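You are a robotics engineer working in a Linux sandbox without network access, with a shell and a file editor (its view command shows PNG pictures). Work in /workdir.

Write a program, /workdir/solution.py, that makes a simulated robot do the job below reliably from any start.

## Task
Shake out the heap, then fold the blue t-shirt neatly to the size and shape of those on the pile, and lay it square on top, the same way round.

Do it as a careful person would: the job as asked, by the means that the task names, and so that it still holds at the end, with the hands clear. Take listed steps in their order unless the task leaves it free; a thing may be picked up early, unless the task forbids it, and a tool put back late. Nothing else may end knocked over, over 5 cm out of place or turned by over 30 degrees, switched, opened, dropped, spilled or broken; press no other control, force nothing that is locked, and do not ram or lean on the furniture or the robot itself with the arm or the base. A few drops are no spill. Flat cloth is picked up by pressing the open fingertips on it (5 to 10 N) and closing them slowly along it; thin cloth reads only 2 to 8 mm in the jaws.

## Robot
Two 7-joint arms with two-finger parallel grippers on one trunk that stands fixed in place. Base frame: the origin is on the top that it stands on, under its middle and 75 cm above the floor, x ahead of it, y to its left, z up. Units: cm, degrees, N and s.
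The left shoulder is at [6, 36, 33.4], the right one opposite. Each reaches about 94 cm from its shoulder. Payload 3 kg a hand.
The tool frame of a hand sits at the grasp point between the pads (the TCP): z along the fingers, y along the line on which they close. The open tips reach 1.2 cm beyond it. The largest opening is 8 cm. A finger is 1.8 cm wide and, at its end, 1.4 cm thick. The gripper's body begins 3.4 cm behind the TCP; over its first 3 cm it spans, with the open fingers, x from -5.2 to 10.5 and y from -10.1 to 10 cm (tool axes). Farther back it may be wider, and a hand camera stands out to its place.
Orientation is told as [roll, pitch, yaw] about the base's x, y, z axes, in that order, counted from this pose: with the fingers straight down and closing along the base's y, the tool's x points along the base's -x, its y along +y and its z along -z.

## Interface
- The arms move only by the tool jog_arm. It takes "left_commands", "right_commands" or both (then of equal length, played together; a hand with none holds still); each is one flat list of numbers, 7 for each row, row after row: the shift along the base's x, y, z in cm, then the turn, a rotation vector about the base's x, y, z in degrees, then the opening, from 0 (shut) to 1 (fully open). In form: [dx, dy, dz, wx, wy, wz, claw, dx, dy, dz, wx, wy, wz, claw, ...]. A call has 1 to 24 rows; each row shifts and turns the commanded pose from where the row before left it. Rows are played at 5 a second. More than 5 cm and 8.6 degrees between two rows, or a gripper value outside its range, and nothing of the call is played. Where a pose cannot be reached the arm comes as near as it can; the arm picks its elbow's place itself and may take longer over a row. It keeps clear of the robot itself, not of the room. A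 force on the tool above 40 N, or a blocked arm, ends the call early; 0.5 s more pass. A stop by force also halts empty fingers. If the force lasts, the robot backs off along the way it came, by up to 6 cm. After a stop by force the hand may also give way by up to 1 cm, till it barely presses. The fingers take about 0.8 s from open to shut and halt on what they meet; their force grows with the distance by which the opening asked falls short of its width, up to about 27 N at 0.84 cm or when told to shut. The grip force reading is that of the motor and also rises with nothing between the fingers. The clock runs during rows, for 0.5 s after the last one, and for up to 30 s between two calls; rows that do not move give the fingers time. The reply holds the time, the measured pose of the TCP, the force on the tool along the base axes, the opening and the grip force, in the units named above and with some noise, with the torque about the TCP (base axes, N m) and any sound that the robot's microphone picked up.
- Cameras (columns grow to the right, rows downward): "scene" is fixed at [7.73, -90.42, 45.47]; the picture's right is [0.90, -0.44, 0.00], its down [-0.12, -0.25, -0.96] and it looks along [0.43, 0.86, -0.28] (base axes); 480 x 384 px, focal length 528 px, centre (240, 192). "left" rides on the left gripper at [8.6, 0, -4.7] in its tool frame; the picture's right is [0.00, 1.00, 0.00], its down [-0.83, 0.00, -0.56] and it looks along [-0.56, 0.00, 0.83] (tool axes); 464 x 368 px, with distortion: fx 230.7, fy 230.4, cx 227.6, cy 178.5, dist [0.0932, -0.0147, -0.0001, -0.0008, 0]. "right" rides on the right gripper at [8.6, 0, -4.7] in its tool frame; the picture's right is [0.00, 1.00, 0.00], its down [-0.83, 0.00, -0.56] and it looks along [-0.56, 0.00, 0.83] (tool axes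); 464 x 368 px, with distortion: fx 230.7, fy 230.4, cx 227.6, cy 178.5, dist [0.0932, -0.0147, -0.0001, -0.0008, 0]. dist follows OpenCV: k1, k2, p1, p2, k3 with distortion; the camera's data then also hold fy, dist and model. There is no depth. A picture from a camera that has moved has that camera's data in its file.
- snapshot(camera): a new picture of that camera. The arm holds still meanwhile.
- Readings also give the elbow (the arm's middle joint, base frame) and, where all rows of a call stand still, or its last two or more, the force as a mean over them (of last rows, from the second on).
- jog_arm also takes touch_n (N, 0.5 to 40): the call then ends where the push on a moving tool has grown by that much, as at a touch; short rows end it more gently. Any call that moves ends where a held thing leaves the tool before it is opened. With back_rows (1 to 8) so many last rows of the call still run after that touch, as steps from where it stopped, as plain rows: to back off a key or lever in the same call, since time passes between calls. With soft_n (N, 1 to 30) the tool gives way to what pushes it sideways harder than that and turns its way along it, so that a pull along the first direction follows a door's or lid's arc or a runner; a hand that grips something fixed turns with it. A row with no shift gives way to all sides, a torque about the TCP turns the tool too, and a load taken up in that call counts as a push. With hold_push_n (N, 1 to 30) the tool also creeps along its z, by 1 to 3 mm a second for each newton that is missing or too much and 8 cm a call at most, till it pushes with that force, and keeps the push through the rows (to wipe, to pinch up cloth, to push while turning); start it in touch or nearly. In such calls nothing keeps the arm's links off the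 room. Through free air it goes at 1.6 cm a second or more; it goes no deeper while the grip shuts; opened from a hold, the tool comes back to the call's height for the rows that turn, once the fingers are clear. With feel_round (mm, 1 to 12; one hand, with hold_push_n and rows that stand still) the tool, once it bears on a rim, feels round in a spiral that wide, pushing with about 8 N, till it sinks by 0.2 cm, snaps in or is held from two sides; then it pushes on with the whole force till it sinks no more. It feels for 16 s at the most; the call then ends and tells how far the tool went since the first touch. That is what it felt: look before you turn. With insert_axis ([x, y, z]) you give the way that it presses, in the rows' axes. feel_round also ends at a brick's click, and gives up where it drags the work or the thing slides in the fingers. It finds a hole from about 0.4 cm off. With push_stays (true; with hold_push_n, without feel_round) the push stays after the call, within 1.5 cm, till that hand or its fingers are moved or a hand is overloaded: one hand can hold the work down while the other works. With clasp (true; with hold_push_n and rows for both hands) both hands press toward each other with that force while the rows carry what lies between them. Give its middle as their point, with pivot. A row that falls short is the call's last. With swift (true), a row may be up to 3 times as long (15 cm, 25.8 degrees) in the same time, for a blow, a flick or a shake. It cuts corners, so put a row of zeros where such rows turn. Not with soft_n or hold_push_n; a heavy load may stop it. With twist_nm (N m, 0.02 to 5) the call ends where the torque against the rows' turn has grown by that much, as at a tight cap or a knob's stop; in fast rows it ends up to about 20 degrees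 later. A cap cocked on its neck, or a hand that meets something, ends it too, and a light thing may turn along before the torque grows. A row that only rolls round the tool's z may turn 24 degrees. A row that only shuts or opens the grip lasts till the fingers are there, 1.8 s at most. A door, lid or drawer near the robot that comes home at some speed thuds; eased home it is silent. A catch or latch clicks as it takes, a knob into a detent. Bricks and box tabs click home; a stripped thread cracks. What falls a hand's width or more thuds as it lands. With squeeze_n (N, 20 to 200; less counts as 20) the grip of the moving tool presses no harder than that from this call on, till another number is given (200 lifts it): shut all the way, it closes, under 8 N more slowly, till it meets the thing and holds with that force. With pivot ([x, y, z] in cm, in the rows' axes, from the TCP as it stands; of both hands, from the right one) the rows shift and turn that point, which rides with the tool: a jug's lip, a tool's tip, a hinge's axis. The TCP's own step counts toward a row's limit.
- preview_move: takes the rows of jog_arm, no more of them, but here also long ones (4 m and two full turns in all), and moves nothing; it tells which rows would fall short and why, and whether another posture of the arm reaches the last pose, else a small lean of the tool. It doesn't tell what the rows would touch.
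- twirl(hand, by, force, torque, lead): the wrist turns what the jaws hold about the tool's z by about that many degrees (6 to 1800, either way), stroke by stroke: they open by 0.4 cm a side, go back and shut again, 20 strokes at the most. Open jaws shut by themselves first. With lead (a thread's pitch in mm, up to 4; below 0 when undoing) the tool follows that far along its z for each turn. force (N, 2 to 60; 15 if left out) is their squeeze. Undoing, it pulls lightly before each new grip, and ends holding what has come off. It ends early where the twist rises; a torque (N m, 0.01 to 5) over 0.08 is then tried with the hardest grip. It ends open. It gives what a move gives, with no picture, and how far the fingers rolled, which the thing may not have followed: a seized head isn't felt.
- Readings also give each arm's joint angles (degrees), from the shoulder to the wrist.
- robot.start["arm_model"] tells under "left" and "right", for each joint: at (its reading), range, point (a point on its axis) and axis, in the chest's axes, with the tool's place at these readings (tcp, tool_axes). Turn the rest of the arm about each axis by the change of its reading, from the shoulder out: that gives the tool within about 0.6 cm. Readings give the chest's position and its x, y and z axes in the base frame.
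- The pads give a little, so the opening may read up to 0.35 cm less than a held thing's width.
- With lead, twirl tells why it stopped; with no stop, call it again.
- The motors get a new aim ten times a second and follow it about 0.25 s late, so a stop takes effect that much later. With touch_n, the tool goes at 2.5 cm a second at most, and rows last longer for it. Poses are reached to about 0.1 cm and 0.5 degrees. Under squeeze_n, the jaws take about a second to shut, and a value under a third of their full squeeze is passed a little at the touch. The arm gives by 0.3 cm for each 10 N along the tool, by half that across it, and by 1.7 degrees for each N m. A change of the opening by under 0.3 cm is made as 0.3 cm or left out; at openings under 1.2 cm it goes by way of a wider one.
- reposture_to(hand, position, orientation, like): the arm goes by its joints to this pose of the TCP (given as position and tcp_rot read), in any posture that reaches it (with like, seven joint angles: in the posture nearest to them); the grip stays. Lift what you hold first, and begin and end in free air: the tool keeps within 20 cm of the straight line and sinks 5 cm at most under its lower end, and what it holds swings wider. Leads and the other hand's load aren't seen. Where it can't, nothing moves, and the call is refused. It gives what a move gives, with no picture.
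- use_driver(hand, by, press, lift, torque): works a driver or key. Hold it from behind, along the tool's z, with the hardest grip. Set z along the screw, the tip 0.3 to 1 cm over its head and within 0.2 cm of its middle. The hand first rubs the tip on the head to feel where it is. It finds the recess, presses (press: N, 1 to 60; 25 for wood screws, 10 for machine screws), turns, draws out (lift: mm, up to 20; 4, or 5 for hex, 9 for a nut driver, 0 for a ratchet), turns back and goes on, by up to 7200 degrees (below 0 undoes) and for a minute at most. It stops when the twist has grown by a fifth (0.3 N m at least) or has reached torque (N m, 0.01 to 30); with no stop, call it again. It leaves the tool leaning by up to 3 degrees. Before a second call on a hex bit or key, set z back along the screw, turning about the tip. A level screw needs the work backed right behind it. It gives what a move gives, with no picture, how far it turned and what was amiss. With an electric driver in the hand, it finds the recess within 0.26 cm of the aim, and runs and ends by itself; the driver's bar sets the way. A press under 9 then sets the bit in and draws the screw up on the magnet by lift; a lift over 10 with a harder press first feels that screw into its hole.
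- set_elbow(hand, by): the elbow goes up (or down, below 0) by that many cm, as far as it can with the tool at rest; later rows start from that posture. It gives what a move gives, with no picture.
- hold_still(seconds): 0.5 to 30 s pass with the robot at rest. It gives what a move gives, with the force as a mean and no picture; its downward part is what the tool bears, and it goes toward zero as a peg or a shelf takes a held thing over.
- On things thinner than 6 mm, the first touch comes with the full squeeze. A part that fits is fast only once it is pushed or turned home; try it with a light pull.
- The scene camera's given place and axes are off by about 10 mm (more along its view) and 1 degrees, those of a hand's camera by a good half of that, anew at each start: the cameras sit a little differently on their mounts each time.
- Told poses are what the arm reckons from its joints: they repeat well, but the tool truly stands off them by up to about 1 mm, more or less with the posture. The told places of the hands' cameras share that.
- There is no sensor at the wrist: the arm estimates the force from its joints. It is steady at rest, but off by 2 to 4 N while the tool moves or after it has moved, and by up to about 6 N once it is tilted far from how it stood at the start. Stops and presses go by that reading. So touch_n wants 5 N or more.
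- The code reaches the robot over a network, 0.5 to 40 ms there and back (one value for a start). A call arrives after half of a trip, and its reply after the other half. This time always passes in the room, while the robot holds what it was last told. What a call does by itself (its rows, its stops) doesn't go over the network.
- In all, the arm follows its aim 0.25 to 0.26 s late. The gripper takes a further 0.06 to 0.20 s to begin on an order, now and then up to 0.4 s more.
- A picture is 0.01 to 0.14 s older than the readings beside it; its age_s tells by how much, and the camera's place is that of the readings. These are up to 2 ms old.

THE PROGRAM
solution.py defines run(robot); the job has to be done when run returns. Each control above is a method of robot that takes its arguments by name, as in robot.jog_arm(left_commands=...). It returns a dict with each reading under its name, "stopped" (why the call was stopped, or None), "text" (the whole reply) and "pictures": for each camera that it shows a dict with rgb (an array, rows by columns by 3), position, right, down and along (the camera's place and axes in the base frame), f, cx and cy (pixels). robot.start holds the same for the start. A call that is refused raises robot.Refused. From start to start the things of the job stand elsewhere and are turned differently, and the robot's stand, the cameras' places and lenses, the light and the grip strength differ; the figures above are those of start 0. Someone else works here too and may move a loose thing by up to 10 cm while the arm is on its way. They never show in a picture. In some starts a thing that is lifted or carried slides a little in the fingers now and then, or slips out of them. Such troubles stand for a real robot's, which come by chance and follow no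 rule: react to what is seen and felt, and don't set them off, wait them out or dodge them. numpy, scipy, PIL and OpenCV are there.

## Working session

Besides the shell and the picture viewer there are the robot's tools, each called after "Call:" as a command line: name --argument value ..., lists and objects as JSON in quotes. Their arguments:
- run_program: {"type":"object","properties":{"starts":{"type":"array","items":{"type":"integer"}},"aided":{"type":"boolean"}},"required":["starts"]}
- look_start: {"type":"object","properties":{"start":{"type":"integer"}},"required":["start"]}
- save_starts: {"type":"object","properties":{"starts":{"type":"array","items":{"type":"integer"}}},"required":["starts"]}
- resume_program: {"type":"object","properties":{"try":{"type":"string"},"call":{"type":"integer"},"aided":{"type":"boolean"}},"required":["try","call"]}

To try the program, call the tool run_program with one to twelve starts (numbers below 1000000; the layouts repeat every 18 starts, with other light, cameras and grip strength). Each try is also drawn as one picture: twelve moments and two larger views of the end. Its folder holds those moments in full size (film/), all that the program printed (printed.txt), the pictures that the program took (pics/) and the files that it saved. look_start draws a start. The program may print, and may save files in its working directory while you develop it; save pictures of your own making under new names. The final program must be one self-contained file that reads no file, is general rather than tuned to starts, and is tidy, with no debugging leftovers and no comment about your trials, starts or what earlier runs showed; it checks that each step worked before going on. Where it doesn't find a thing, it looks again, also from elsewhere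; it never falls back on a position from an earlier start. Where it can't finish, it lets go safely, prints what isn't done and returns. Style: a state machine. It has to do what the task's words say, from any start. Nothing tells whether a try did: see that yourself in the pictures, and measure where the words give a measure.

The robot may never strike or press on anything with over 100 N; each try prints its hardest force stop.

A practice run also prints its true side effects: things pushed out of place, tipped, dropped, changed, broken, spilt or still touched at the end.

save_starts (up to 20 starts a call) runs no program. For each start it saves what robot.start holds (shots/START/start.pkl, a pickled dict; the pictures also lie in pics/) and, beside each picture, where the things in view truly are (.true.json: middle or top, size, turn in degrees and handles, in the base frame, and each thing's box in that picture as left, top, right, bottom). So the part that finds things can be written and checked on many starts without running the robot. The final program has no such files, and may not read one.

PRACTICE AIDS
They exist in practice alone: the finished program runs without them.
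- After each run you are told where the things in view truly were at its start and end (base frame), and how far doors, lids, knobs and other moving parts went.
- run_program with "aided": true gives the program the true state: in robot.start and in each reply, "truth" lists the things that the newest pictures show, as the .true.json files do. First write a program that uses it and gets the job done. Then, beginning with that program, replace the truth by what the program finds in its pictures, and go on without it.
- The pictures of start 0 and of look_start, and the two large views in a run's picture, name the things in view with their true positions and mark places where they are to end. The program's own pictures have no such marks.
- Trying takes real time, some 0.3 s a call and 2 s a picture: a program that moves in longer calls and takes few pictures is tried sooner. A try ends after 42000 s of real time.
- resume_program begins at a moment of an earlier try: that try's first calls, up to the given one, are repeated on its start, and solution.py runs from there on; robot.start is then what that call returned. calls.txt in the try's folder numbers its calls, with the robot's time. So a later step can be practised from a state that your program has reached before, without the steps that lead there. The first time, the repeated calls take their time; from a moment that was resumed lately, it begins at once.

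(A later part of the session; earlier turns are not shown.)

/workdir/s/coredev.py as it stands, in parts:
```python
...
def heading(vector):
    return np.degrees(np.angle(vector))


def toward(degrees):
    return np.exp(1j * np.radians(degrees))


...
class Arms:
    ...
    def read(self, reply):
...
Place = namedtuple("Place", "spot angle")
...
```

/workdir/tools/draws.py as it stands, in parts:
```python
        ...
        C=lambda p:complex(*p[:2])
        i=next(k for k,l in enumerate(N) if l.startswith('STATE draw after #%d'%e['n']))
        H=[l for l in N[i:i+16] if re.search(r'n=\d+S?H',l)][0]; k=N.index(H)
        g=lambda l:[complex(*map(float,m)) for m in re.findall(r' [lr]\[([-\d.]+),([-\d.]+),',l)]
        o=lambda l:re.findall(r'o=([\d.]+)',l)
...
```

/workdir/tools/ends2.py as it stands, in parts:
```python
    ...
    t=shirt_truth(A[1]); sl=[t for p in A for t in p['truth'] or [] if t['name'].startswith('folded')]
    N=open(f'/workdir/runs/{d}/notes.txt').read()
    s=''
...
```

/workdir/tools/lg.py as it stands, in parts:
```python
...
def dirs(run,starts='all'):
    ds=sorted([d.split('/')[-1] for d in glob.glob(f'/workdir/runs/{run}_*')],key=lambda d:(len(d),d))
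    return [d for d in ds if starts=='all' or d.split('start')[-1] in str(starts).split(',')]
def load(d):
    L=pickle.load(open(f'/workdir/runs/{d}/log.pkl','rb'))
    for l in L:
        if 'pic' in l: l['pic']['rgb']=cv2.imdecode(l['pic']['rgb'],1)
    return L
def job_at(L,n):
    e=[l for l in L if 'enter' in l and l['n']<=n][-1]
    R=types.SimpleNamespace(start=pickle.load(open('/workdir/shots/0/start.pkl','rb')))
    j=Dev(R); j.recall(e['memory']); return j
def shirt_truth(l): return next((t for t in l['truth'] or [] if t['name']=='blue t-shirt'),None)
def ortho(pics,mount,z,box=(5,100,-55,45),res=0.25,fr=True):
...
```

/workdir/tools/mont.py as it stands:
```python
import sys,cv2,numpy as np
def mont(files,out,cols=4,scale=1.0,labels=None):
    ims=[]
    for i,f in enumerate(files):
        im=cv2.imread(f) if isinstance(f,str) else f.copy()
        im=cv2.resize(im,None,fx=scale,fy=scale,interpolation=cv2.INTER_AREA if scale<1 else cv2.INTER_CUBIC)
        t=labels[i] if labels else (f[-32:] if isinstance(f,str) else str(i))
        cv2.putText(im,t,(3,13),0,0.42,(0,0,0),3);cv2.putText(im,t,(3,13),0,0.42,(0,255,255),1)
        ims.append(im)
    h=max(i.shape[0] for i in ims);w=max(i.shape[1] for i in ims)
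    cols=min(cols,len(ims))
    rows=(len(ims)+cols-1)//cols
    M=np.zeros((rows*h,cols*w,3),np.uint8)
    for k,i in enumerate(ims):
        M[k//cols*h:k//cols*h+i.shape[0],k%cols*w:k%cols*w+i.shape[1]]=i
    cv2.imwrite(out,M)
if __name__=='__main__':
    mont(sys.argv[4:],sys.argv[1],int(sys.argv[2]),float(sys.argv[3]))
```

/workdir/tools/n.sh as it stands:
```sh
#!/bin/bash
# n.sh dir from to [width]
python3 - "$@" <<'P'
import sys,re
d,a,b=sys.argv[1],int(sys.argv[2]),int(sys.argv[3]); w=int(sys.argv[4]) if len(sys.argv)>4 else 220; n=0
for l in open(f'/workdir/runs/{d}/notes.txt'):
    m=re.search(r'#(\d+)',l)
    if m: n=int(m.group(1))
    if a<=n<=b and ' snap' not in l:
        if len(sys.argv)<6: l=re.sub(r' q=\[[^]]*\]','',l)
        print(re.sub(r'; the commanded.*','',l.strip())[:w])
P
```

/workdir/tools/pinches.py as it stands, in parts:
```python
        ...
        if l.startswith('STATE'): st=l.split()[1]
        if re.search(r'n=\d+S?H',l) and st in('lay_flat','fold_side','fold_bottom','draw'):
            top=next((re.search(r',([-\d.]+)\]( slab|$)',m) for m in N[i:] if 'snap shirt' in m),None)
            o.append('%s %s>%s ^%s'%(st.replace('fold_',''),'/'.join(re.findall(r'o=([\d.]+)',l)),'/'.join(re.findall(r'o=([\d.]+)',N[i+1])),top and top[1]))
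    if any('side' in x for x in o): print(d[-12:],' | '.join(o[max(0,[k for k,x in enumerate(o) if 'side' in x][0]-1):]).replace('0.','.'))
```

View /workdir/view/a.png

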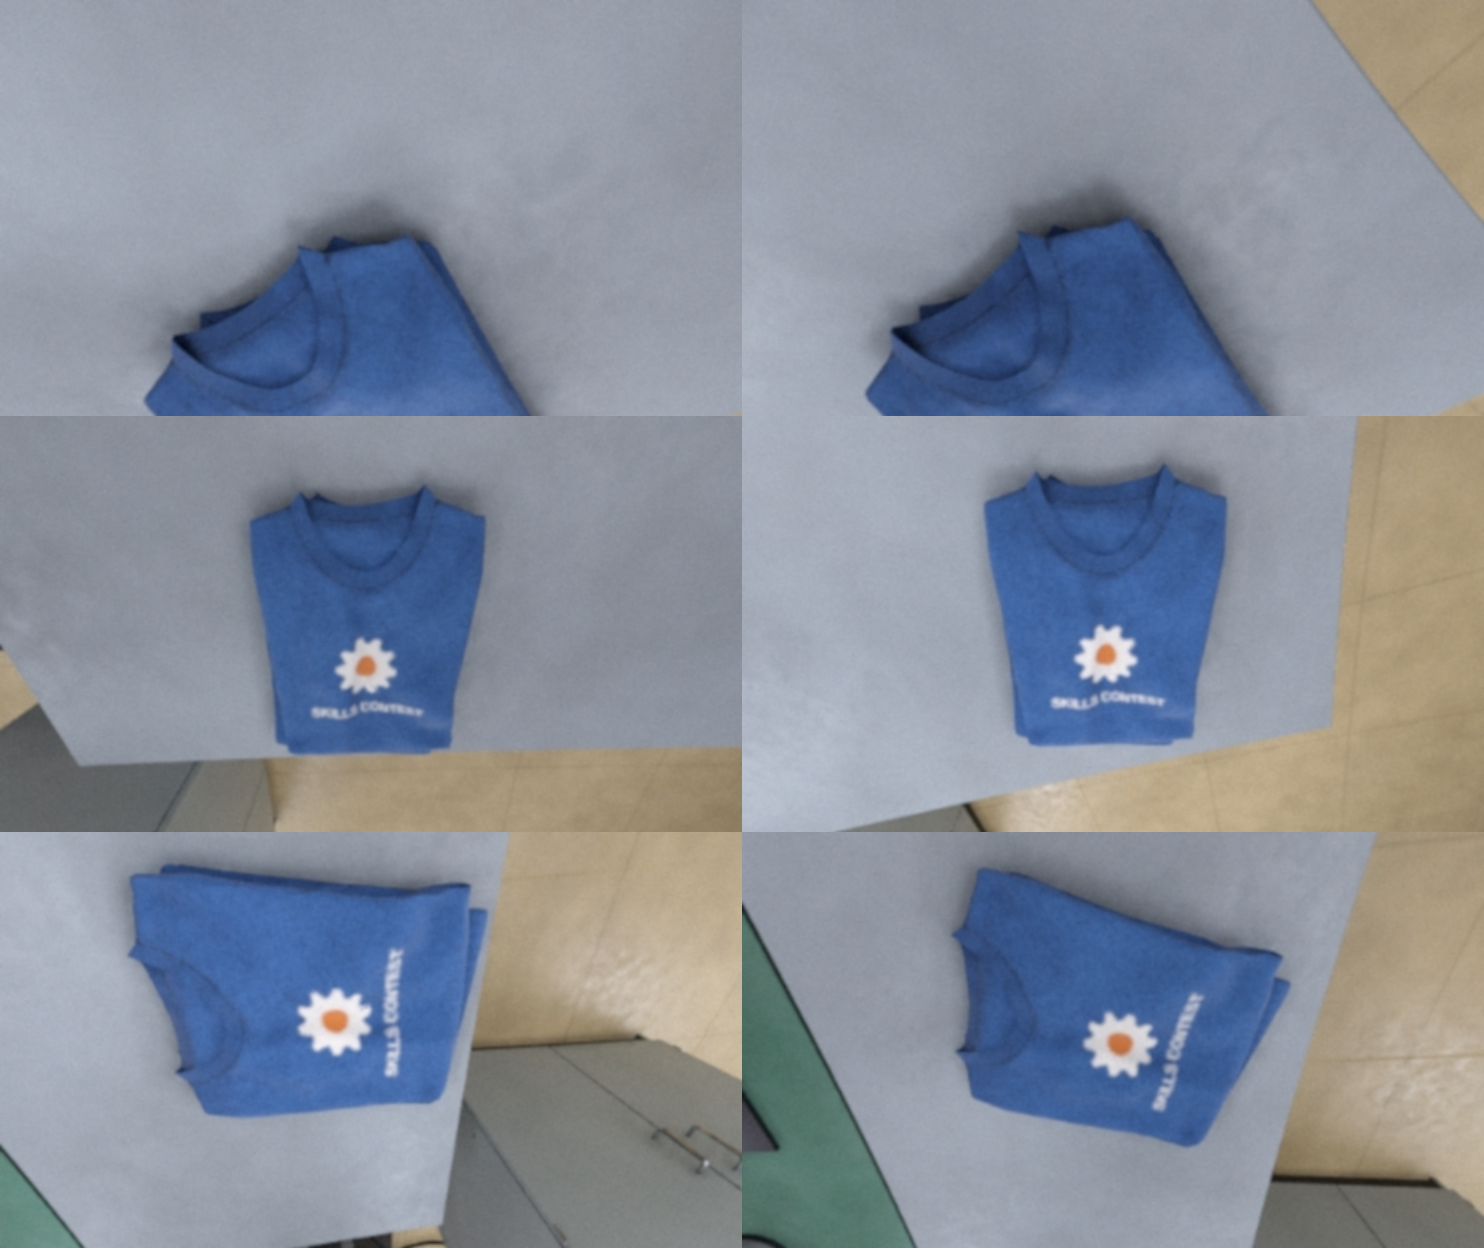

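```bash
cd /tmp; cat > v.py <<'E'
import sys; sys.path.insert(0,'/workdir/tools')
from lg import *
L=load('039_start172'); P={l['n']:l for l in L if 'pic' in l}; j=job_at(L,240)
print(sorted(n for n in P if 215<n<250))
ims=[]
for n,z in ((225,3.0),(245,3.0),(248,3.0),(242,3.0),(245,5.0),(248,5.0)):
    im,px=ortho([P[n]['pic']],j.camera.mount,z,(50,102,-20,22),0.1); ims.append(im)
cv2.imwrite('/workdir/view/a.png',np.vstack([np.hstack(ims[:3]),np.hstack(ims[3:])]))
E
python3 v.py; /workdir/tools/n.sh 039_start172 182 240 170; cat /workdir/runs/039_start172/printed.txt
```

```text
[222, 225, 228, 231, 242, 245, 248]
FLAW 0.62 [[(34.7, 1.5), -0.8], (38.2, 27.7), 0.8] emblem (21.0, -0.1) tips 14.8
STATE fetch_pile after #182 t=354 grips={'left': (51.7, 12.2), 'right': (51.0, -9.4)} pile=[(69.4, 47.7), -12.3]
#183 jog n=4S dt=3.2 t=357 re=1 l[39.0,47.7,59.0][0,24,0] F=[1,1,0] o=7.99 r[39.0,-45.0,39.9][0,0,20] F=[2,2,0] o=7.99
#184 rep n=0 dt=3.8 t=361 re=2 l[39.0,47.6,59.0][0,24,0] F=[0,1,1] o=7.99
#187 jog n=2S dt=1.9 t=363 re=1 l[47.0,47.8,58.0][0,-3,0] F=[0,0,0] o=7.99 r[39.0,-45.0,40.0][0,0,20] F=[1,0,-1] o=7.99
PUSH [(69.7, 47.7), -12.3] -> [(71.5, 26.6), 22.4] off -6.8
#190 jog n=6S dt=3.8 t=367 re=2 l[67.0,67.3,13.9][0,-23,-102] F=[0,1,0] o=7.99 r[39.0,-45.0,40.0][0,0,20] F=[1,1,0] o=7.99
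#191 jog n=3 dt=1.2 t=368 re=1 l[67.0,67.4,6.7][0,-22,-102] F=[1,1,0] o=7.99
#192 jog n=6T dt=3.2 t=371 re=2 l[67.0,67.5,1.6][0,-22,-102] F=[0,1,0] o=7.99
#193 jog n=4 dt=1.3 t=372 re=1 l[66.4,64.4,0.8][0,-22,-102] F=[0,2,0] o=7.99
#194 jog n=8 dt=2.1 t=374 re=4 l[59.2,38.6,0.7][0,-22,-68] F=[0,1,-1] o=7.99
#195 jog n=2 dt=1.1 t=376 re=1 l[58.2,41.3,0.8][0,-22,-68] F=[0,0,1] o=7.99
#196 jog n=7S dt=2.6 t=378 re=2 l[39.0,26.6,59.0][0,24,0] F=[1,0,0] o=7.99 r[39.0,-44.9,40.0][0,0,20] F=[0,1,2] o=7.99
#199 jog n=2S dt=2.0 t=380 re=1 l[47.0,26.6,58.0][0,-4,0] F=[0,0,0] o=7.99 r[39.0,-45.0,40.0][0,0,20] F=[1,2,0] o=7.99
PUSH [(72.5, 26.7), 27.8] -> [(75.2, 16.9), 7.2] off 6.8
#202 jog n=5S dt=3.5 t=384 re=2 l[71.1,46.6,13.7][0,-22,-66] F=[0,1,-1] o=7.99 r[38.9,-45.0,40.0][0,0,20] F=[1,0,1] o=7.99
#203 jog n=2 dt=0.9 t=384 re=1 l[71.1,46.6,6.7][0,-22,-66] F=[0,0,0] o=7.99
#204 jog n=6T dt=2.5 t=387 re=2 l[71.1,46.5,1.8][0,-22,-66] F=[-1,0,0] o=7.99
#205 jog n=3 dt=1.1 t=388 re=1 l[72.3,43.9,0.7][0,-22,-66] F=[-2,2,-1] o=7.99
#206 jog n=4 dt=1.4 t=390 re=2 l[79.9,33.2,0.7][0,-22,-83] F=[0,1,0] o=7.99
#207 jog n=2 dt=0.9 t=390 re=1 l[79.6,36.2,0.7][0,-22,-83] F=[0,0,0] o=7.99
#208 jog n=8S dt=2.2 t=393 re=1 l[38.9,16.9,59.0][0,23,0] F=[1,0,0] o=7.99 r[39.0,-45.0,40.0][0,0,20] F=[0,2,0] o=7.99
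#211 jog n=2S dt=1.9 t=394 re=1 l[47.1,16.8,58.1][0,-3,0] F=[-1,-1,1] o=7.99 r[39.0,-45.0,40.0][0,0,20] F=[1,2,1] o=7.99
PUSH [(75.2, 16.6), 10.8] -> [(75.6, 0.9), -4.5] off 3.1
#214 jog n=5S dt=2.6 t=397 re=1 l[76.1,35.5,13.9][0,-23,-83] F=[1,0,1] o=7.99 r[39.0,-45.0,40.0][0,0,20] F=[1,1,1] o=7.99
#215 jog n=3 dt=1.1 t=398 re=1 l[75.9,35.6,6.5][0,-22,-83] F=[0,1,1] o=7.99
#216 jog n=5T dt=2.4 t=401 re=1 l[75.9,35.5,1.7][0,-22,-83] F=[-1,0,-1] o=7.99
#217 jog n=3 dt=1.2 t=402 re=1 l[76.3,32.6,0.7][0,-22,-83] F=[0,2,0] o=7.99
#218 jog n=6 dt=1.7 t=404 re=3 l[79.9,16.2,0.7][0,-22,-94] F=[-1,1,0] o=7.99
#219 jog n=2 dt=0.9 t=404 re=1 l[80.1,19.3,0.8][0,-22,-95] F=[0,0,1] o=7.99
#220 jog n=8S dt=2.2 t=407 re=1 l[39.0,1.0,59.0][0,23,0] F=[1,1,0] o=7.99 r[39.0,-44.9,39.9][0,0,20] F=[2,0,1] o=7.99
#223 jog n=2S dt=1.9 t=408 re=1 l[47.0,0.8,58.0][0,-3,0] F=[0,-1,1] o=7.99 r[38.9,-45.0,40.1][0,0,20] F=[0,1,1] o=7.99
STATE draw after #225 t=408 grips={'left': (51.7, 12.2), 'right': (51.0, -9.4)} pile=[(75.3, 0.6), -0.5]
#226 jog n=2S dt=2.0 t=410 re=1 l[39.1,3.0,59.0][0,24,0] F=[0,0,0] o=7.99 r[39.1,-45.0,39.9][0,0,20] F=[0,1,1] o=7.99
#229 jog n=2S dt=2.0 t=412 re=1 l[47.0,3.0,58.0][0,-4,0] F=[0,-1,0] o=7.99 r[39.0,-45.0,40.1][0,0,20] F=[0,1,1] o=7.99
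FLAW 0.62 [[(34.7, 1.6), -1.2], (38.2, 27.7), 0.8] emblem (21.0, -0.2) tips 14.8
#232 jog n=5S dt=3.4 t=416 re=1 l[51.1,12.4,11.7][0,0,-91] F=[0,0,0] o=5.00 r[50.5,-10.1,11.6][0,0,89] F=[0,0,1] o=5.00
#233 jog n=6 dt=2.5 t=418 re=23 l[51.1,12.7,1.7][0,0,-91] F=[0,0,1] o=5.00 r[50.6,-10.1,1.8][0,0,89] F=[1,1,2] o=5.00
#234 jog n=10H dt=9.5 t=428 re=204 l[51.2,12.6,1.1][0,0,-91] F=[0,1,7] o=0.83 r[50.7,-10.1,1.1][0,0,89] F=[0,2,7] o=0.85
#235 jog n=23 dt=6.0 t=434 re=124 l[90.8,12.2,8.1][35,-8,-93] F=[-1,0,1] o=0.36 r[90.7,-11.1,8.1][-34,-10,92] F=[1,2,0] o=0.79
#236 jog n=3 dt=1.7 t=436 re=33 l[90.8,12.2,14.1][35,-8,-93] F=[0,0,-1] o=4.52 r[90.7,-11.1,14.0][-34,-10,92] F=[1,0,0] o=4.48
STATE pat after #236 t=436 grips={'left': (51.7, 12.2), 'right': (51.0, -9.4)} pile=[(75.3, 0.6), -0.5]
#237 jog n=6S dt=2.3 t=438 re=2 l[72.3,0.7,14.6][0,0,-28] F=[1,0,1] o=7.99 r[39.0,-45.0,40.0][0,0,20] F=[1,0,1] o=7.99
#238 jog n=24S dt=5.3 t=443 re=62 l[86.4,0.5,7.2][0,-37,-24] F=[0,1,-1] o=7.99
#239 jog n=5 dt=1.5 t=445 re=29 l[86.2,0.5,10.4][0,-37,-24] F=[-1,1,-1] o=7.99
STATE inspect after #239 t=445 grips={'left': (51.7, 12.2), 'right': (51.0, -9.4)} pile=[(75.3, 0.6), -0.5]
#240 jog n=4S dt=1.8 t=446 re=1 l[55.5,14.8,22.1][0,-1,-35] F=[0,0,0] o=7.99 r[39.1,-45.0,40.0][0,0,20] F=[1,1,1] o=7.99
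t=528 loosen shake spread lay_flat shake spread spread lay_flat fold_side fold_side fold_bottom draw
```

View /workdir/view/a.png

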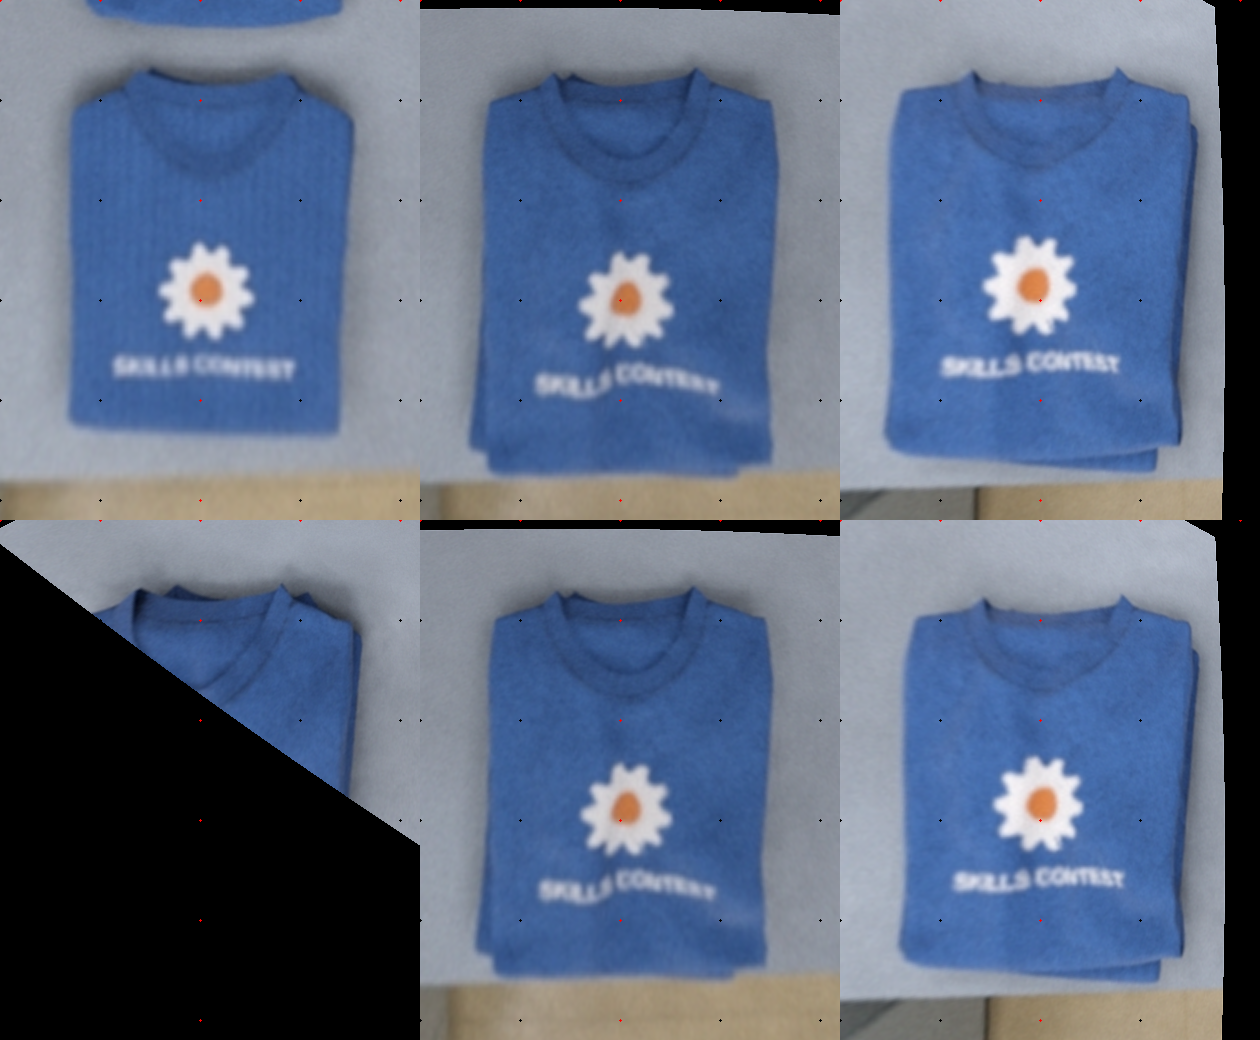

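```bash
cd /tmp; cat > /workdir/tools/slabshift.py <<'E'
import sys; sys.path.insert(0,'/workdir/tools')
from lg import *
import re,os
for run in sys.argv[1:]:
  for d in dirs(run):
    if not os.path.exists(f'/workdir/runs/{d}/log.pkl'): continue
    L=pickle.load(open(f'/workdir/runs/{d}/log.pkl','rb')); N=open(f'/workdir/runs/{d}/notes.txt').read().split('\n')
    for e in L:
        if e.get('enter')!='draw': continue
        m=pickle.loads(zlib.decompress(e['memory'])); pile=Place(*m['places']['pile']); zt=m['table_z']
        P=[l for l in L if 'pic' in l and l['n']>e['n']]
        post=[p for p in P if p['state']=='inspect' and p['n']<e['n']+40][:3]
        if not post or not post[0]['truth']: continue
        t1=next((shirt_truth(p) for p in post if shirt_truth(p)),None)
        sl={('top' if t['centre'][2]-zt>2 else 'low'):(rr((complex(*t['centre'][:2])-pile.spot)/toward(pile.angle)),rr(t['yaw']-90-pile.angle)) for p in post for t in p['truth'] if t['name'].startswith('folded')}
        i=next(k for k,l in enumerate(N) if l.startswith('STATE draw after #%d'%e['n']))
        H=[l for l in N[i:i+16] if re.search(r'n=\d+S?H',l)][0]; k=N.index(H)
        o=lambda l:re.findall(r'o=([\d.]+)',l)
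        print(d,e['n'],rr(pile),'neck',rr((complex(*t1['neck'][:2])-pile.spot)/toward(pile.angle)),'z %.1f'%(t1['neck'][2]-zt-3.9),sl,o(H),o(N[k+1]))
E
python3 /workdir/tools/slabshift.py 026 027 028 029 030 031 032 033 034 035 036 037 038 039 2>&1 | cut -c1-220
```

```text
029_start97 174 [(75.3, 1.1), 0.7] neck (-15.9, -0.1) z 0.1 {} ['1.36', '1.41'] ['0.35', '0.66']
031_start109 194 [(73.2, -1.1), 1.3] neck (-15.5, 0.9) z 0.2 {'top': ((0.7, 0.0), -0.3), 'low': ((0.4, 0.3), -3.3)} ['0.97', '0.84'] ['0.92', '0.71']
031_start111 165 [(71.8, 1.1), 3.1] neck (-14.7, -0.8) z 0.1 {'top': ((0.9, -0.1), 0.9), 'low': ((0.5, 0.4), -2.1)} ['0.95', '0.68'] ['0.86', '0.65']
031_start112 202 [(73.6, -0.2), 0.3] neck (-15.4, -0.2) z 0.1 {'top': ((1.3, -0.2), -2.3), 'low': ((-0.2, 0.5), -2.3)} ['0.78', '0.78'] ['0.70', '0.70']
031_start123 200 [(73.6, 1.2), -0.6] neck (-16.4, 0.9) z 0.1 {'top': ((0.2, -0.2), -0.4), 'low': ((-0.2, 0.0), -2.4)} ['0.68', '0.74'] ['0.65', '0.65']
031_start125 220 [(74.1, 0.8), 1.5] neck (-16.0, -0.2) z 0.2 {'top': ((0.4, 0.1), -0.5), 'low': ((-0.1, 0.0), -2.5)} ['0.74', '0.83'] ['0.70', '0.77']
032_start128 215 [(74.1, -0.4), -2.1] neck (-16.9, 1.3) z 0.2 {'low': ((0.4, -0.0), -1.9)} ['1.47', '1.40'] ['0.76', '0.61']
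032_start132 211 [(74.8, -0.2), 1.1] neck (-17.8, 0.2) z 0.1 {'top': ((0.5, 0.1), -2.1), 'low': ((-0.5, 0.2), -3.1)} ['0.57', '0.40'] ['0.55', '0.38']
032_start135 280 [(75.7, 1.7), -0.0] neck (-17.6, 0.6) z 0.1 {'top': ((0.0, 0.1), -1.0), 'low': ((-0.2, 0.2), -2.0)} ['0.71', '0.81'] ['0.68', '0.78']
032_start137 211 [(74.7, 1.5), 2.3] neck (-16.0, 0.5) z 0.1 {'top': ((0.4, 0.0), -1.3), 'low': ((0.1, 0.1), -3.3)} ['1.04', '0.45'] ['0.95', '0.43']
033_start132 196 [(73.6, -0.6), -0.2] neck (-18.3, 0.7) z 0.1 {'top': ((0.1, 0.1), -0.8), 'low': ((-0.6, -0.3), -3.8)} ['0.45', '0.65'] ['0.42', '0.55']
034_start144 168 [(74.6, 1.4), -0.4] neck (-15.8, 0.7) z 0.1 {'top': ((0.5, -0.1), -0.6), 'low': ((-0.1, 0.7), -3.6)} ['0.62', '0.84'] ['0.31', '0.80']
034_start149 194 [(73.1, 0.4), -1.9] neck (-19.5, -0.9) z 0.8 {'top': ((0.3, -0.1), -1.1), 'low': ((-0.1, 0.4), -3.1)} ['0.66', '0.66'] ['0.62', '0.43']
034_start152 207 [(74.3, 0.7), -2.3] neck (-15.7, -3.0) z 0.2 {'top': ((0.6, -0.1), -0.7), 'low': ((0.1, 0.6), -2.7)} ['1.24', '1.44'] ['0.68', '0.76']
034_start157 166 [(74.7, -0.6), -0.1] neck (-16.9, 1.7) z 0.2 {'top': ((0.2, 0.2), -0.9), 'low': ((-0.4, 0.9), -2.9)} ['0.80', '0.84'] ['0.36', '0.72']
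037_start154 180 [(73.8, 1.9), 2.7] neck (-17.1, -0.1) z 0.1 {'top': ((0.1, -0.1), -0.7), 'low': ((-0.5, 0.5), -3.7)} ['0.61', '0.65'] ['0.53', '0.63']
038_start149 208 [(74.1, -1.1), -4.6] neck (-18.1, 0.8) z 0.1 {'top': ((0.3, -0.1), -1.4), 'low': ((0.1, 0.1), -3.4)} ['0.51', '0.59'] ['0.47', '0.55']
039_start164 319 [(74.7, 0.1), 5.2] neck (-17.8, -0.8) z 0.1 {'top': ((0.2, 0.0), -0.2), 'low': ((0.4, -0.4), -1.2)} ['0.64', '0.63'] ['0.57', '0.48']
039_start165 175 [(74.6, 2.3), 1.7] neck (-15.2, -0.4) z 0.1 {'top': ((0.4, -0.0), -0.7), 'low': ((0.1, 0.1), -2.7)} ['1.58', '1.49'] ['0.69', '0.66']
039_start166 248 [(73.8, -0.4), 0.3] neck (-17.0, 0.4) z 0.2 {'top': ((0.2, -0.0), -0.3), 'low': ((-0.2, 0.7), -3.3)} ['0.80', '0.77'] ['0.66', '0.73']
039_start167 173 [(75.4, 2.3), 7.7] neck (-16.6, -2.6) z 0.1 {'top': ((0.4, -0.3), -0.7), 'low': ((-0.2, 0.5), -3.7)} ['1.48', '1.48'] ['0.87', '0.67']
039_start168 212 [(76.5, 0.6), -4.0] neck (-17.3, 2.4) z 0.1 {'top': ((-0.1, -0.0), -1.0), 'low': ((-0.6, -0.3), -3.0)} ['0.77', '0.84'] ['0.67', '0.70']
039_start169 204 [(74.6, -1.1), -0.5] neck (-17.2, 1.2) z 0.2 {'top': ((0.0, 0.0), -0.5), 'low': ((-0.6, 1.0), -3.5)} ['0.77', '0.62'] ['0.70', '0.56']
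039_start171 371 [(76.2, 0.3), 1.3] neck (-17.0, 1.0) z 0.2 {'top': ((0.2, 0.1), -1.3), 'low': ((0.1, 0.4), -3.3)} ['0.84', '0.72'] ['0.74', '0.41']
039_start172 225 [(75.3, 0.6), -0.5] neck (-16.9, -0.3) z -1.8 {'low': ((-0.8, 1.0), -3.5)} ['0.83', '0.85'] ['0.36', '0.79']
039_start174 208 [(75.2, -1.1), -1.2] neck (-18.2, 1.3) z 0.1 {'top': ((0.2, -0.1), -0.8), 'low': ((-0.2, -0.2), -2.8)} ['0.55', '0.50'] ['0.52', '0.48']
039_start176 243 [(74.2, 2.4), 1.5] neck (-17.2, -1.3) z 0.1 {'top': ((0.5, -0.1), -0.5), 'low': ((0.0, 0.6), -2.5)} ['0.70', '0.80'] ['0.66', '0.76']
039_start178 485 [(73.8, -0.3), 3.2] neck (-15.2, -0.3) z 0.1 {'top': ((1.3, -0.3), -0.2), 'low': ((0.6, 0.6), -2.2)} ['0.89', '0.93'] ['0.84', '0.87']
```

```bash
cd /tmp; cat > /workdir/tools/lateral.py <<'E'
import sys; sys.path.insert(0,'/workdir/tools')
from lg import *
import re,os
R=[]
for run in sys.argv[1:]:
  for d in dirs(run):
    if not os.path.exists(f'/workdir/runs/{d}/log.pkl'): continue
    L=pickle.load(open(f'/workdir/runs/{d}/log.pkl','rb')); N=open(f'/workdir/runs/{d}/notes.txt').read().split('\n')
    for e in L:
        if e.get('enter')!='draw': continue
        m=pickle.loads(zlib.decompress(e['memory'])); pile=Place(*m['places']['pile']); zt=m['table_z']
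        P=[l for l in L if 'pic' in l and l['n']>e['n']]
        pre=[p for p in P if p['state']=='draw' and p['n']<e['n']+9] or [l for l in L if 'pic' in l and l['n']<=e['n']][-1:]
        post=[p for p in P if p['state']=='inspect' and p['n']<e['n']+40][:3]
        if not post or not post[0]['truth']: continue
        t1=next((shirt_truth(p) for p in post if shirt_truth(p)),None); t0=shirt_truth(pre[0])
        if not t0: continue
        loc=lambda p:(complex(*p[:2])-pile.spot)/toward(pile.angle)
        i=next(k for k,l in enumerate(N) if l.startswith('STATE draw after #%d'%e['n']))
        H=[l for l in N[i:i+16] if re.search(r'n=\d+S?H',l)][0]; k=N.index(H)
        g=[loc(list(map(float,m))) for m in re.findall(r' [lr]\[([-\d.]+),([-\d.]+),',H)]
        o=lambda l:np.array(re.findall(r'o=([\d.]+)',l),float)
        cs=sorted(map(loc,t1['corners']),key=np.real); near=np.mean(cs[:2]); far=np.mean(cs[2:])
        r=[loc(t0['neck']).imag,np.mean(g).imag,heading((g[0]-g[1])/1j),loc(t1['neck']).imag,near.imag,far.imag,np.subtract(*(o(H)-o(N[k+1])))]
        R.append(r); print(d,'neck0 %.1f grip0 %.1f course %.1f -> neck %.1f near %.1f far %.1f  loss l-r %.2f'%tuple(r))
R=np.array(R)
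for cols in ([0],[0,1],[0,1,2],[2],[0,1,2,6]):
    A=np.c_[R[:,cols],np.ones(len(R))]
    for y in (3,5):
        c=np.linalg.lstsq(A,R[:,y],rcond=None)[0]; print(cols,y,np.round(c,2),'sd %.2f -> %.2f'%(R[:,y].std(),(R[:,y]-A@c).std()))
E
python3 /workdir/tools/lateral.py 029 031 032 033 034 037 038 039 2>&1 | cut -c1-220
```

```text
029_start97 neck0 0.3 grip0 0.3 course -0.2 -> neck -0.1 near -0.5 far 0.2  loss l-r 0.26
031_start109 neck0 1.3 grip0 0.8 course -0.8 -> neck 0.9 near 0.1 far 0.3  loss l-r -0.08
031_start111 neck0 0.2 grip0 0.5 course 0.9 -> neck -0.8 near -1.0 far -0.6  loss l-r 0.06
031_start112 neck0 -0.8 grip0 0.0 course 0.7 -> neck -0.2 near 1.1 far -0.2  loss l-r 0.00
031_start123 neck0 -0.5 grip0 -0.0 course 0.8 -> neck 0.9 near 1.0 far -0.3  loss l-r -0.06
031_start125 neck0 2.1 grip0 0.9 course -0.8 -> neck -0.2 near -1.5 far -0.3  loss l-r -0.02
032_start128 neck0 0.3 grip0 -0.0 course 0.3 -> neck 1.3 near 1.0 far 0.2  loss l-r -0.08
032_start132 neck0 1.9 grip0 0.9 course -1.1 -> neck 0.2 near -0.0 far -0.8  loss l-r -0.00
032_start135 neck0 -1.8 grip0 -0.6 course 1.2 -> neck 0.6 near 0.7 far -0.4  loss l-r -0.00
032_start137 neck0 0.1 grip0 -0.3 course 0.2 -> neck 0.5 near -0.3 far 0.0  loss l-r 0.07
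033_start132 neck0 1.7 grip0 0.9 course -0.8 -> neck 0.7 near 0.7 far 0.3  loss l-r -0.07
034_start144 neck0 -1.6 grip0 -0.6 course 2.2 -> neck 0.7 near 0.3 far -0.5  loss l-r 0.27
034_start149 neck0 -0.9 grip0 -0.1 course 0.2 -> neck -0.9 near -0.4 far -0.4  loss l-r -0.19
034_start152 neck0 -0.2 grip0 0.3 course -0.5 -> neck -3.0 near -2.1 far 0.1  loss l-r -0.12
034_start157 neck0 1.2 grip0 -0.2 course 0.6 -> neck 1.7 near 0.4 far -0.1  loss l-r 0.32
037_start154 neck0 1.2 grip0 0.3 course -0.8 -> neck -0.1 near -1.1 far 0.1  loss l-r 0.06
038_start149 neck0 0.2 grip0 0.5 course -0.4 -> neck 0.8 near 1.0 far -0.2  loss l-r 0.00
039_start164 neck0 2.2 grip0 0.9 course -2.1 -> neck -0.8 near -0.3 far 0.4  loss l-r -0.08
039_start165 neck0 2.6 grip0 1.0 course -1.4 -> neck -0.4 near -0.6 far -0.3  loss l-r 0.06
039_start166 neck0 0.2 grip0 0.5 course 0.2 -> neck 0.4 near 1.2 far 0.4  loss l-r 0.10
039_start167 neck0 0.4 grip0 0.6 course -0.6 -> neck -2.6 near -1.9 far -0.3  loss l-r -0.20
039_start168 neck0 -1.9 grip0 -0.9 course 2.7 -> neck 2.4 near 1.7 far -0.2  loss l-r -0.04
039_start169 neck0 -0.1 grip0 -0.0 course 0.7 -> neck 1.2 near 1.5 far -0.1  loss l-r 0.01
039_start171 neck0 0.7 grip0 -0.1 course 1.3 -> neck 1.0 near 0.3 far 0.5  loss l-r -0.21
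039_start172 neck0 0.4 grip0 0.4 course -0.8 -> neck -0.3 near 0.4 far 0.3  loss l-r 0.41
039_start174 neck0 1.8 grip0 0.7 course -0.8 -> neck 1.3 near 0.9 far -0.1  loss l-r 0.01
039_start176 neck0 0.2 grip0 0.3 course -0.2 -> neck -1.3 near -1.0 far -0.0  loss l-r -0.00
039_start178 neck0 3.2 grip0 2.0 course -3.0 -> neck -0.3 near -0.3 far -0.6  loss l-r -0.01
[0] 3 [-0.1   0.18] sd 1.16 -> 1.15
[0] 5 [ 0.02 -0.1 ] sd 0.34 -> 0.33
[0, 1] 3 [ 0.72 -2.04  0.42] sd 1.16 -> 0.98
[0, 1] 5 [ 0.12 -0.25 -0.07] sd 0.34 -> 0.33
[0, 1, 2] 3 [ 0.93 -0.73  0.92 -0.04] sd 1.16 -> 0.89
[0, 1, 2] 5 [ 0.09 -0.48 -0.16  0.01] sd 0.34 -> 0.32
[2] 3 [0.41 0.16] sd 1.16 -> 1.05
[2] 5 [-0.02 -0.09] sd 0.34 -> 0.34
[0, 1, 2, 6] 3 [ 0.89 -0.61  0.93  1.2  -0.07] sd 1.16 -> 0.87
[0, 1, 2, 6] 5 [ 0.09 -0.49 -0.16 -0.06  0.01] sd 0.34 -> 0.32
```

```bash
cd /tmp; python3 - <<'E'
import re
s=open('/workdir/tools/lateral.py').read()
s=s.replace("np.subtract(*(o(H)-o(N[k+1])))]","np.subtract(*(o(H)-o(N[k+1]))),pile.angle,heading((np.mean(g)-loc(t0['neck'])))-heading((g[0]-g[1])/1j),np.subtract(*o(N[k+1]))]")
s=s.replace("loss l-r %.2f'","loss l-r %.2f ang %.1f shear %.1f o l-r %.2f'")
s=s.replace("([0],[0,1],[0,1,2],[2],[0,1,2,6])","([7],[8],[7,8],[7,8,0],[7,8,2],[7,8,6],[7,8,9],[7,8,1])").replace("for y in (3,5)","for y in (3,4)")
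open('/workdir/tools/lateral.py','w').write(s)
E
python3 /workdir/tools/lateral.py 029 031 032 033 034 037 038 039 2>&1 | sed 's/neck0.*-> //' | cut -c1-220
```

```text
029_start97 neck -0.1 near -0.5 far 0.2  loss l-r 0.26 ang 0.7 shear 0.2 o l-r -0.31
031_start109 neck 0.9 near 0.1 far 0.3  loss l-r -0.08 ang 1.3 shear -0.0 o l-r 0.21
031_start111 neck -0.8 near -1.0 far -0.6  loss l-r 0.06 ang 3.1 shear -0.4 o l-r 0.21
031_start112 neck -0.2 near 1.1 far -0.2  loss l-r 0.00 ang 0.3 shear 0.8 o l-r 0.00
031_start123 neck 0.9 near 1.0 far -0.3  loss l-r -0.06 ang -0.6 shear 0.1 o l-r 0.00
031_start125 neck -0.2 near -1.5 far -0.3  loss l-r -0.02 ang 1.5 shear -1.3 o l-r -0.07
032_start128 neck 1.3 near 1.0 far 0.2  loss l-r -0.08 ang -2.1 shear -0.8 o l-r 0.15
032_start132 neck 0.2 near -0.0 far -0.8  loss l-r -0.00 ang 1.1 shear -0.6 o l-r 0.17
032_start135 neck 0.6 near 0.7 far -0.4  loss l-r -0.00 ang -0.0 shear 0.8 o l-r -0.10
032_start137 neck 0.5 near -0.3 far 0.0  loss l-r 0.07 ang 2.3 shear -0.9 o l-r 0.52
033_start132 neck 0.7 near 0.7 far 0.3  loss l-r -0.07 ang -0.2 shear -0.6 o l-r -0.13
034_start144 neck 0.7 near 0.3 far -0.5  loss l-r 0.27 ang -0.4 shear -0.3 o l-r -0.49
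034_start149 neck -0.9 near -0.4 far -0.4  loss l-r -0.19 ang -1.9 shear 1.2 o l-r 0.19
034_start152 neck -3.0 near -2.1 far 0.1  loss l-r -0.12 ang -2.3 shear 1.4 o l-r -0.08
034_start157 neck 1.7 near 0.4 far -0.1  loss l-r 0.32 ang -0.1 shear -3.0 o l-r -0.36
037_start154 neck -0.1 near -1.1 far 0.1  loss l-r 0.06 ang 2.7 shear -0.9 o l-r -0.10
038_start149 neck 0.8 near 1.0 far -0.2  loss l-r 0.00 ang -4.6 shear 1.0 o l-r -0.08
039_start164 neck -0.8 near -0.3 far 0.4  loss l-r -0.08 ang 5.2 shear -0.3 o l-r 0.09
039_start165 neck -0.4 near -0.6 far -0.3  loss l-r 0.06 ang 1.7 shear -1.4 o l-r 0.03
039_start166 neck 0.4 near 1.2 far 0.4  loss l-r 0.10 ang 0.3 shear 0.3 o l-r -0.07
039_start167 neck -2.6 near -1.9 far -0.3  loss l-r -0.20 ang 7.7 shear 0.9 o l-r 0.20
039_start168 neck 2.4 near 1.7 far -0.2  loss l-r -0.04 ang -4.0 shear -1.1 o l-r -0.03
039_start169 neck 1.2 near 1.5 far -0.1  loss l-r 0.01 ang -0.5 shear -0.5 o l-r 0.14
039_start171 neck 1.0 near 0.3 far 0.5  loss l-r -0.21 ang 1.3 shear -2.7 o l-r 0.33
039_start172 neck -0.3 near 0.4 far 0.3  loss l-r 0.41 ang -0.5 shear 0.8 o l-r -0.43
039_start174 neck 1.3 near 0.9 far -0.1  loss l-r 0.01 ang -1.2 shear -1.1 o l-r 0.04
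039_start176 neck -1.3 near -1.0 far -0.0  loss l-r -0.00 ang 1.5 shear 0.4 o l-r -0.10
039_start178 neck -0.3 near -0.3 far -0.6  loss l-r -0.01 ang 3.2 shear 0.9 o l-r -0.03
[7] 3 [-0.22  0.25] sd 1.16 -> 1.01
[7] 4 [-0.22  0.17] sd 0.99 -> 0.82
[8] 3 [-0.62 -0.03] sd 1.16 -> 0.95
[8] 4 [-0.14  0.01] sd 0.99 -> 0.98
[7, 8] 3 [-0.23 -0.64  0.09] sd 1.16 -> 0.75
[7, 8] 4 [-0.23 -0.16  0.13] sd 0.99 -> 0.80
[7, 8, 0] 3 [-0.22 -0.66 -0.07  0.12] sd 1.16 -> 0.75
[7, 8, 0] 4 [-0.2  -0.2  -0.12  0.16] sd 0.99 -> 0.79
[7, 8, 2] 3 [-0.21 -0.61  0.09  0.1 ] sd 1.16 -> 0.74
[7, 8, 2] 4 [-0.2  -0.12  0.15  0.13] sd 0.99 -> 0.79
[7, 8, 6] 3 [-0.23 -0.62  0.81  0.08] sd 1.16 -> 0.74
[7, 8, 6] 4 [-0.22 -0.15  0.4   0.12] sd 0.99 -> 0.80
[7, 8, 9] 3 [-0.24 -0.63  0.1   0.09] sd 1.16 -> 0.75
[7, 8, 9] 4 [-0.23 -0.15  0.27  0.13] sd 0.99 -> 0.80
[7, 8, 1] 3 [-0.22 -0.63 -0.09  0.12] sd 1.16 -> 0.75
[7, 8, 1] 4 [-0.21 -0.14 -0.17  0.18] sd 0.99 -> 0.80
```

```bash
cd /tmp; python3 - <<'E'
import re
s=open('/workdir/tools/lateral.py').read()
s=s.replace("np.subtract(*o(N[k+1]))]","np.subtract(*[abs(complex(*map(float,m))) for m in re.findall(r'\\]\\[([-\\d.]+),([-\\d.]+),',[l for l in N[k+1:k+5] if 'o=4.' in l or 'o=5.' in l][0])])]")
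s=s.replace("o l-r %.2f","lean l-r %.0f")
s=s.replace("([7],[8],[7,8],[7,8,0],[7,8,2],[7,8,6],[7,8,9],[7,8,1])","([7,8],[8,9],[7,8,9])")
open('/workdir/tools/lateral.py','w').write(s)
E
python3 /workdir/tools/lateral.py 029 031 032 033 034 037 038 039 2>&1 | sed 's/neck0.*-> //' | cut -c1-220
```

```text
029_start97 neck -0.1 near -0.5 far 0.2  loss l-r 0.26 ang 0.7 shear 0.2 lean l-r 0
031_start109 neck 0.9 near 0.1 far 0.3  loss l-r -0.08 ang 1.3 shear -0.0 lean l-r -0
031_start111 neck -0.8 near -1.0 far -0.6  loss l-r 0.06 ang 3.1 shear -0.4 lean l-r -7
031_start112 neck -0.2 near 1.1 far -0.2  loss l-r 0.00 ang 0.3 shear 0.8 lean l-r 0
031_start123 neck 0.9 near 1.0 far -0.3  loss l-r -0.06 ang -0.6 shear 0.1 lean l-r -2
031_start125 neck -0.2 near -1.5 far -0.3  loss l-r -0.02 ang 1.5 shear -1.3 lean l-r -4
032_start128 neck 1.3 near 1.0 far 0.2  loss l-r -0.08 ang -2.1 shear -0.8 lean l-r 3
032_start132 neck 0.2 near -0.0 far -0.8  loss l-r -0.00 ang 1.1 shear -0.6 lean l-r 0
032_start135 neck 0.6 near 0.7 far -0.4  loss l-r -0.00 ang -0.0 shear 0.8 lean l-r -0
032_start137 neck 0.5 near -0.3 far 0.0  loss l-r 0.07 ang 2.3 shear -0.9 lean l-r -3
033_start132 neck 0.7 near 0.7 far 0.3  loss l-r -0.07 ang -0.2 shear -0.6 lean l-r 2
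034_start144 neck 0.7 near 0.3 far -0.5  loss l-r 0.27 ang -0.4 shear -0.3 lean l-r -2
034_start149 neck -0.9 near -0.4 far -0.4  loss l-r -0.19 ang -1.9 shear 1.2 lean l-r 4
034_start152 neck -3.0 near -2.1 far 0.1  loss l-r -0.12 ang -2.3 shear 1.4 lean l-r 5
034_start157 neck 1.7 near 0.4 far -0.1  loss l-r 0.32 ang -0.1 shear -3.0 lean l-r 2
037_start154 neck -0.1 near -1.1 far 0.1  loss l-r 0.06 ang 2.7 shear -0.9 lean l-r -13
038_start149 neck 0.8 near 1.0 far -0.2  loss l-r 0.00 ang -4.6 shear 1.0 lean l-r 15
039_start164 neck -0.8 near -0.3 far 0.4  loss l-r -0.08 ang 5.2 shear -0.3 lean l-r -13
039_start165 neck -0.4 near -0.6 far -0.3  loss l-r 0.06 ang 1.7 shear -1.4 lean l-r -9
039_start166 neck 0.4 near 1.2 far 0.4  loss l-r 0.10 ang 0.3 shear 0.3 lean l-r 0
039_start167 neck -2.6 near -1.9 far -0.3  loss l-r -0.20 ang 7.7 shear 0.9 lean l-r -13
039_start168 neck 2.4 near 1.7 far -0.2  loss l-r -0.04 ang -4.0 shear -1.1 lean l-r -0
039_start169 neck 1.2 near 1.5 far -0.1  loss l-r 0.01 ang -0.5 shear -0.5 lean l-r 5
039_start171 neck 1.0 near 0.3 far 0.5  loss l-r -0.21 ang 1.3 shear -2.7 lean l-r 0
039_start172 neck -0.3 near 0.4 far 0.3  loss l-r 0.41 ang -0.5 shear 0.8 lean l-r 0
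039_start174 neck 1.3 near 0.9 far -0.1  loss l-r 0.01 ang -1.2 shear -1.1 lean l-r 2
039_start176 neck -1.3 near -1.0 far -0.0  loss l-r -0.00 ang 1.5 shear 0.4 lean l-r -10
039_start178 neck -0.3 near -0.3 far -0.6  loss l-r -0.01 ang 3.2 shear 0.9 lean l-r -6
[7, 8] 3 [-0.23 -0.64  0.09] sd 1.16 -> 0.75
[7, 8] 4 [-0.23 -0.16  0.13] sd 0.99 -> 0.80
[8, 9] 3 [-0.66  0.09  0.1 ] sd 1.16 -> 0.78
[8, 9] 4 [-0.18  0.09  0.14] sd 0.99 -> 0.82
[7, 8, 9] 3 [-0.18 -0.64  0.03  0.1 ] sd 1.16 -> 0.74
[7, 8, 9] 4 [-0.14 -0.17  0.04  0.15] sd 0.99 -> 0.79
```

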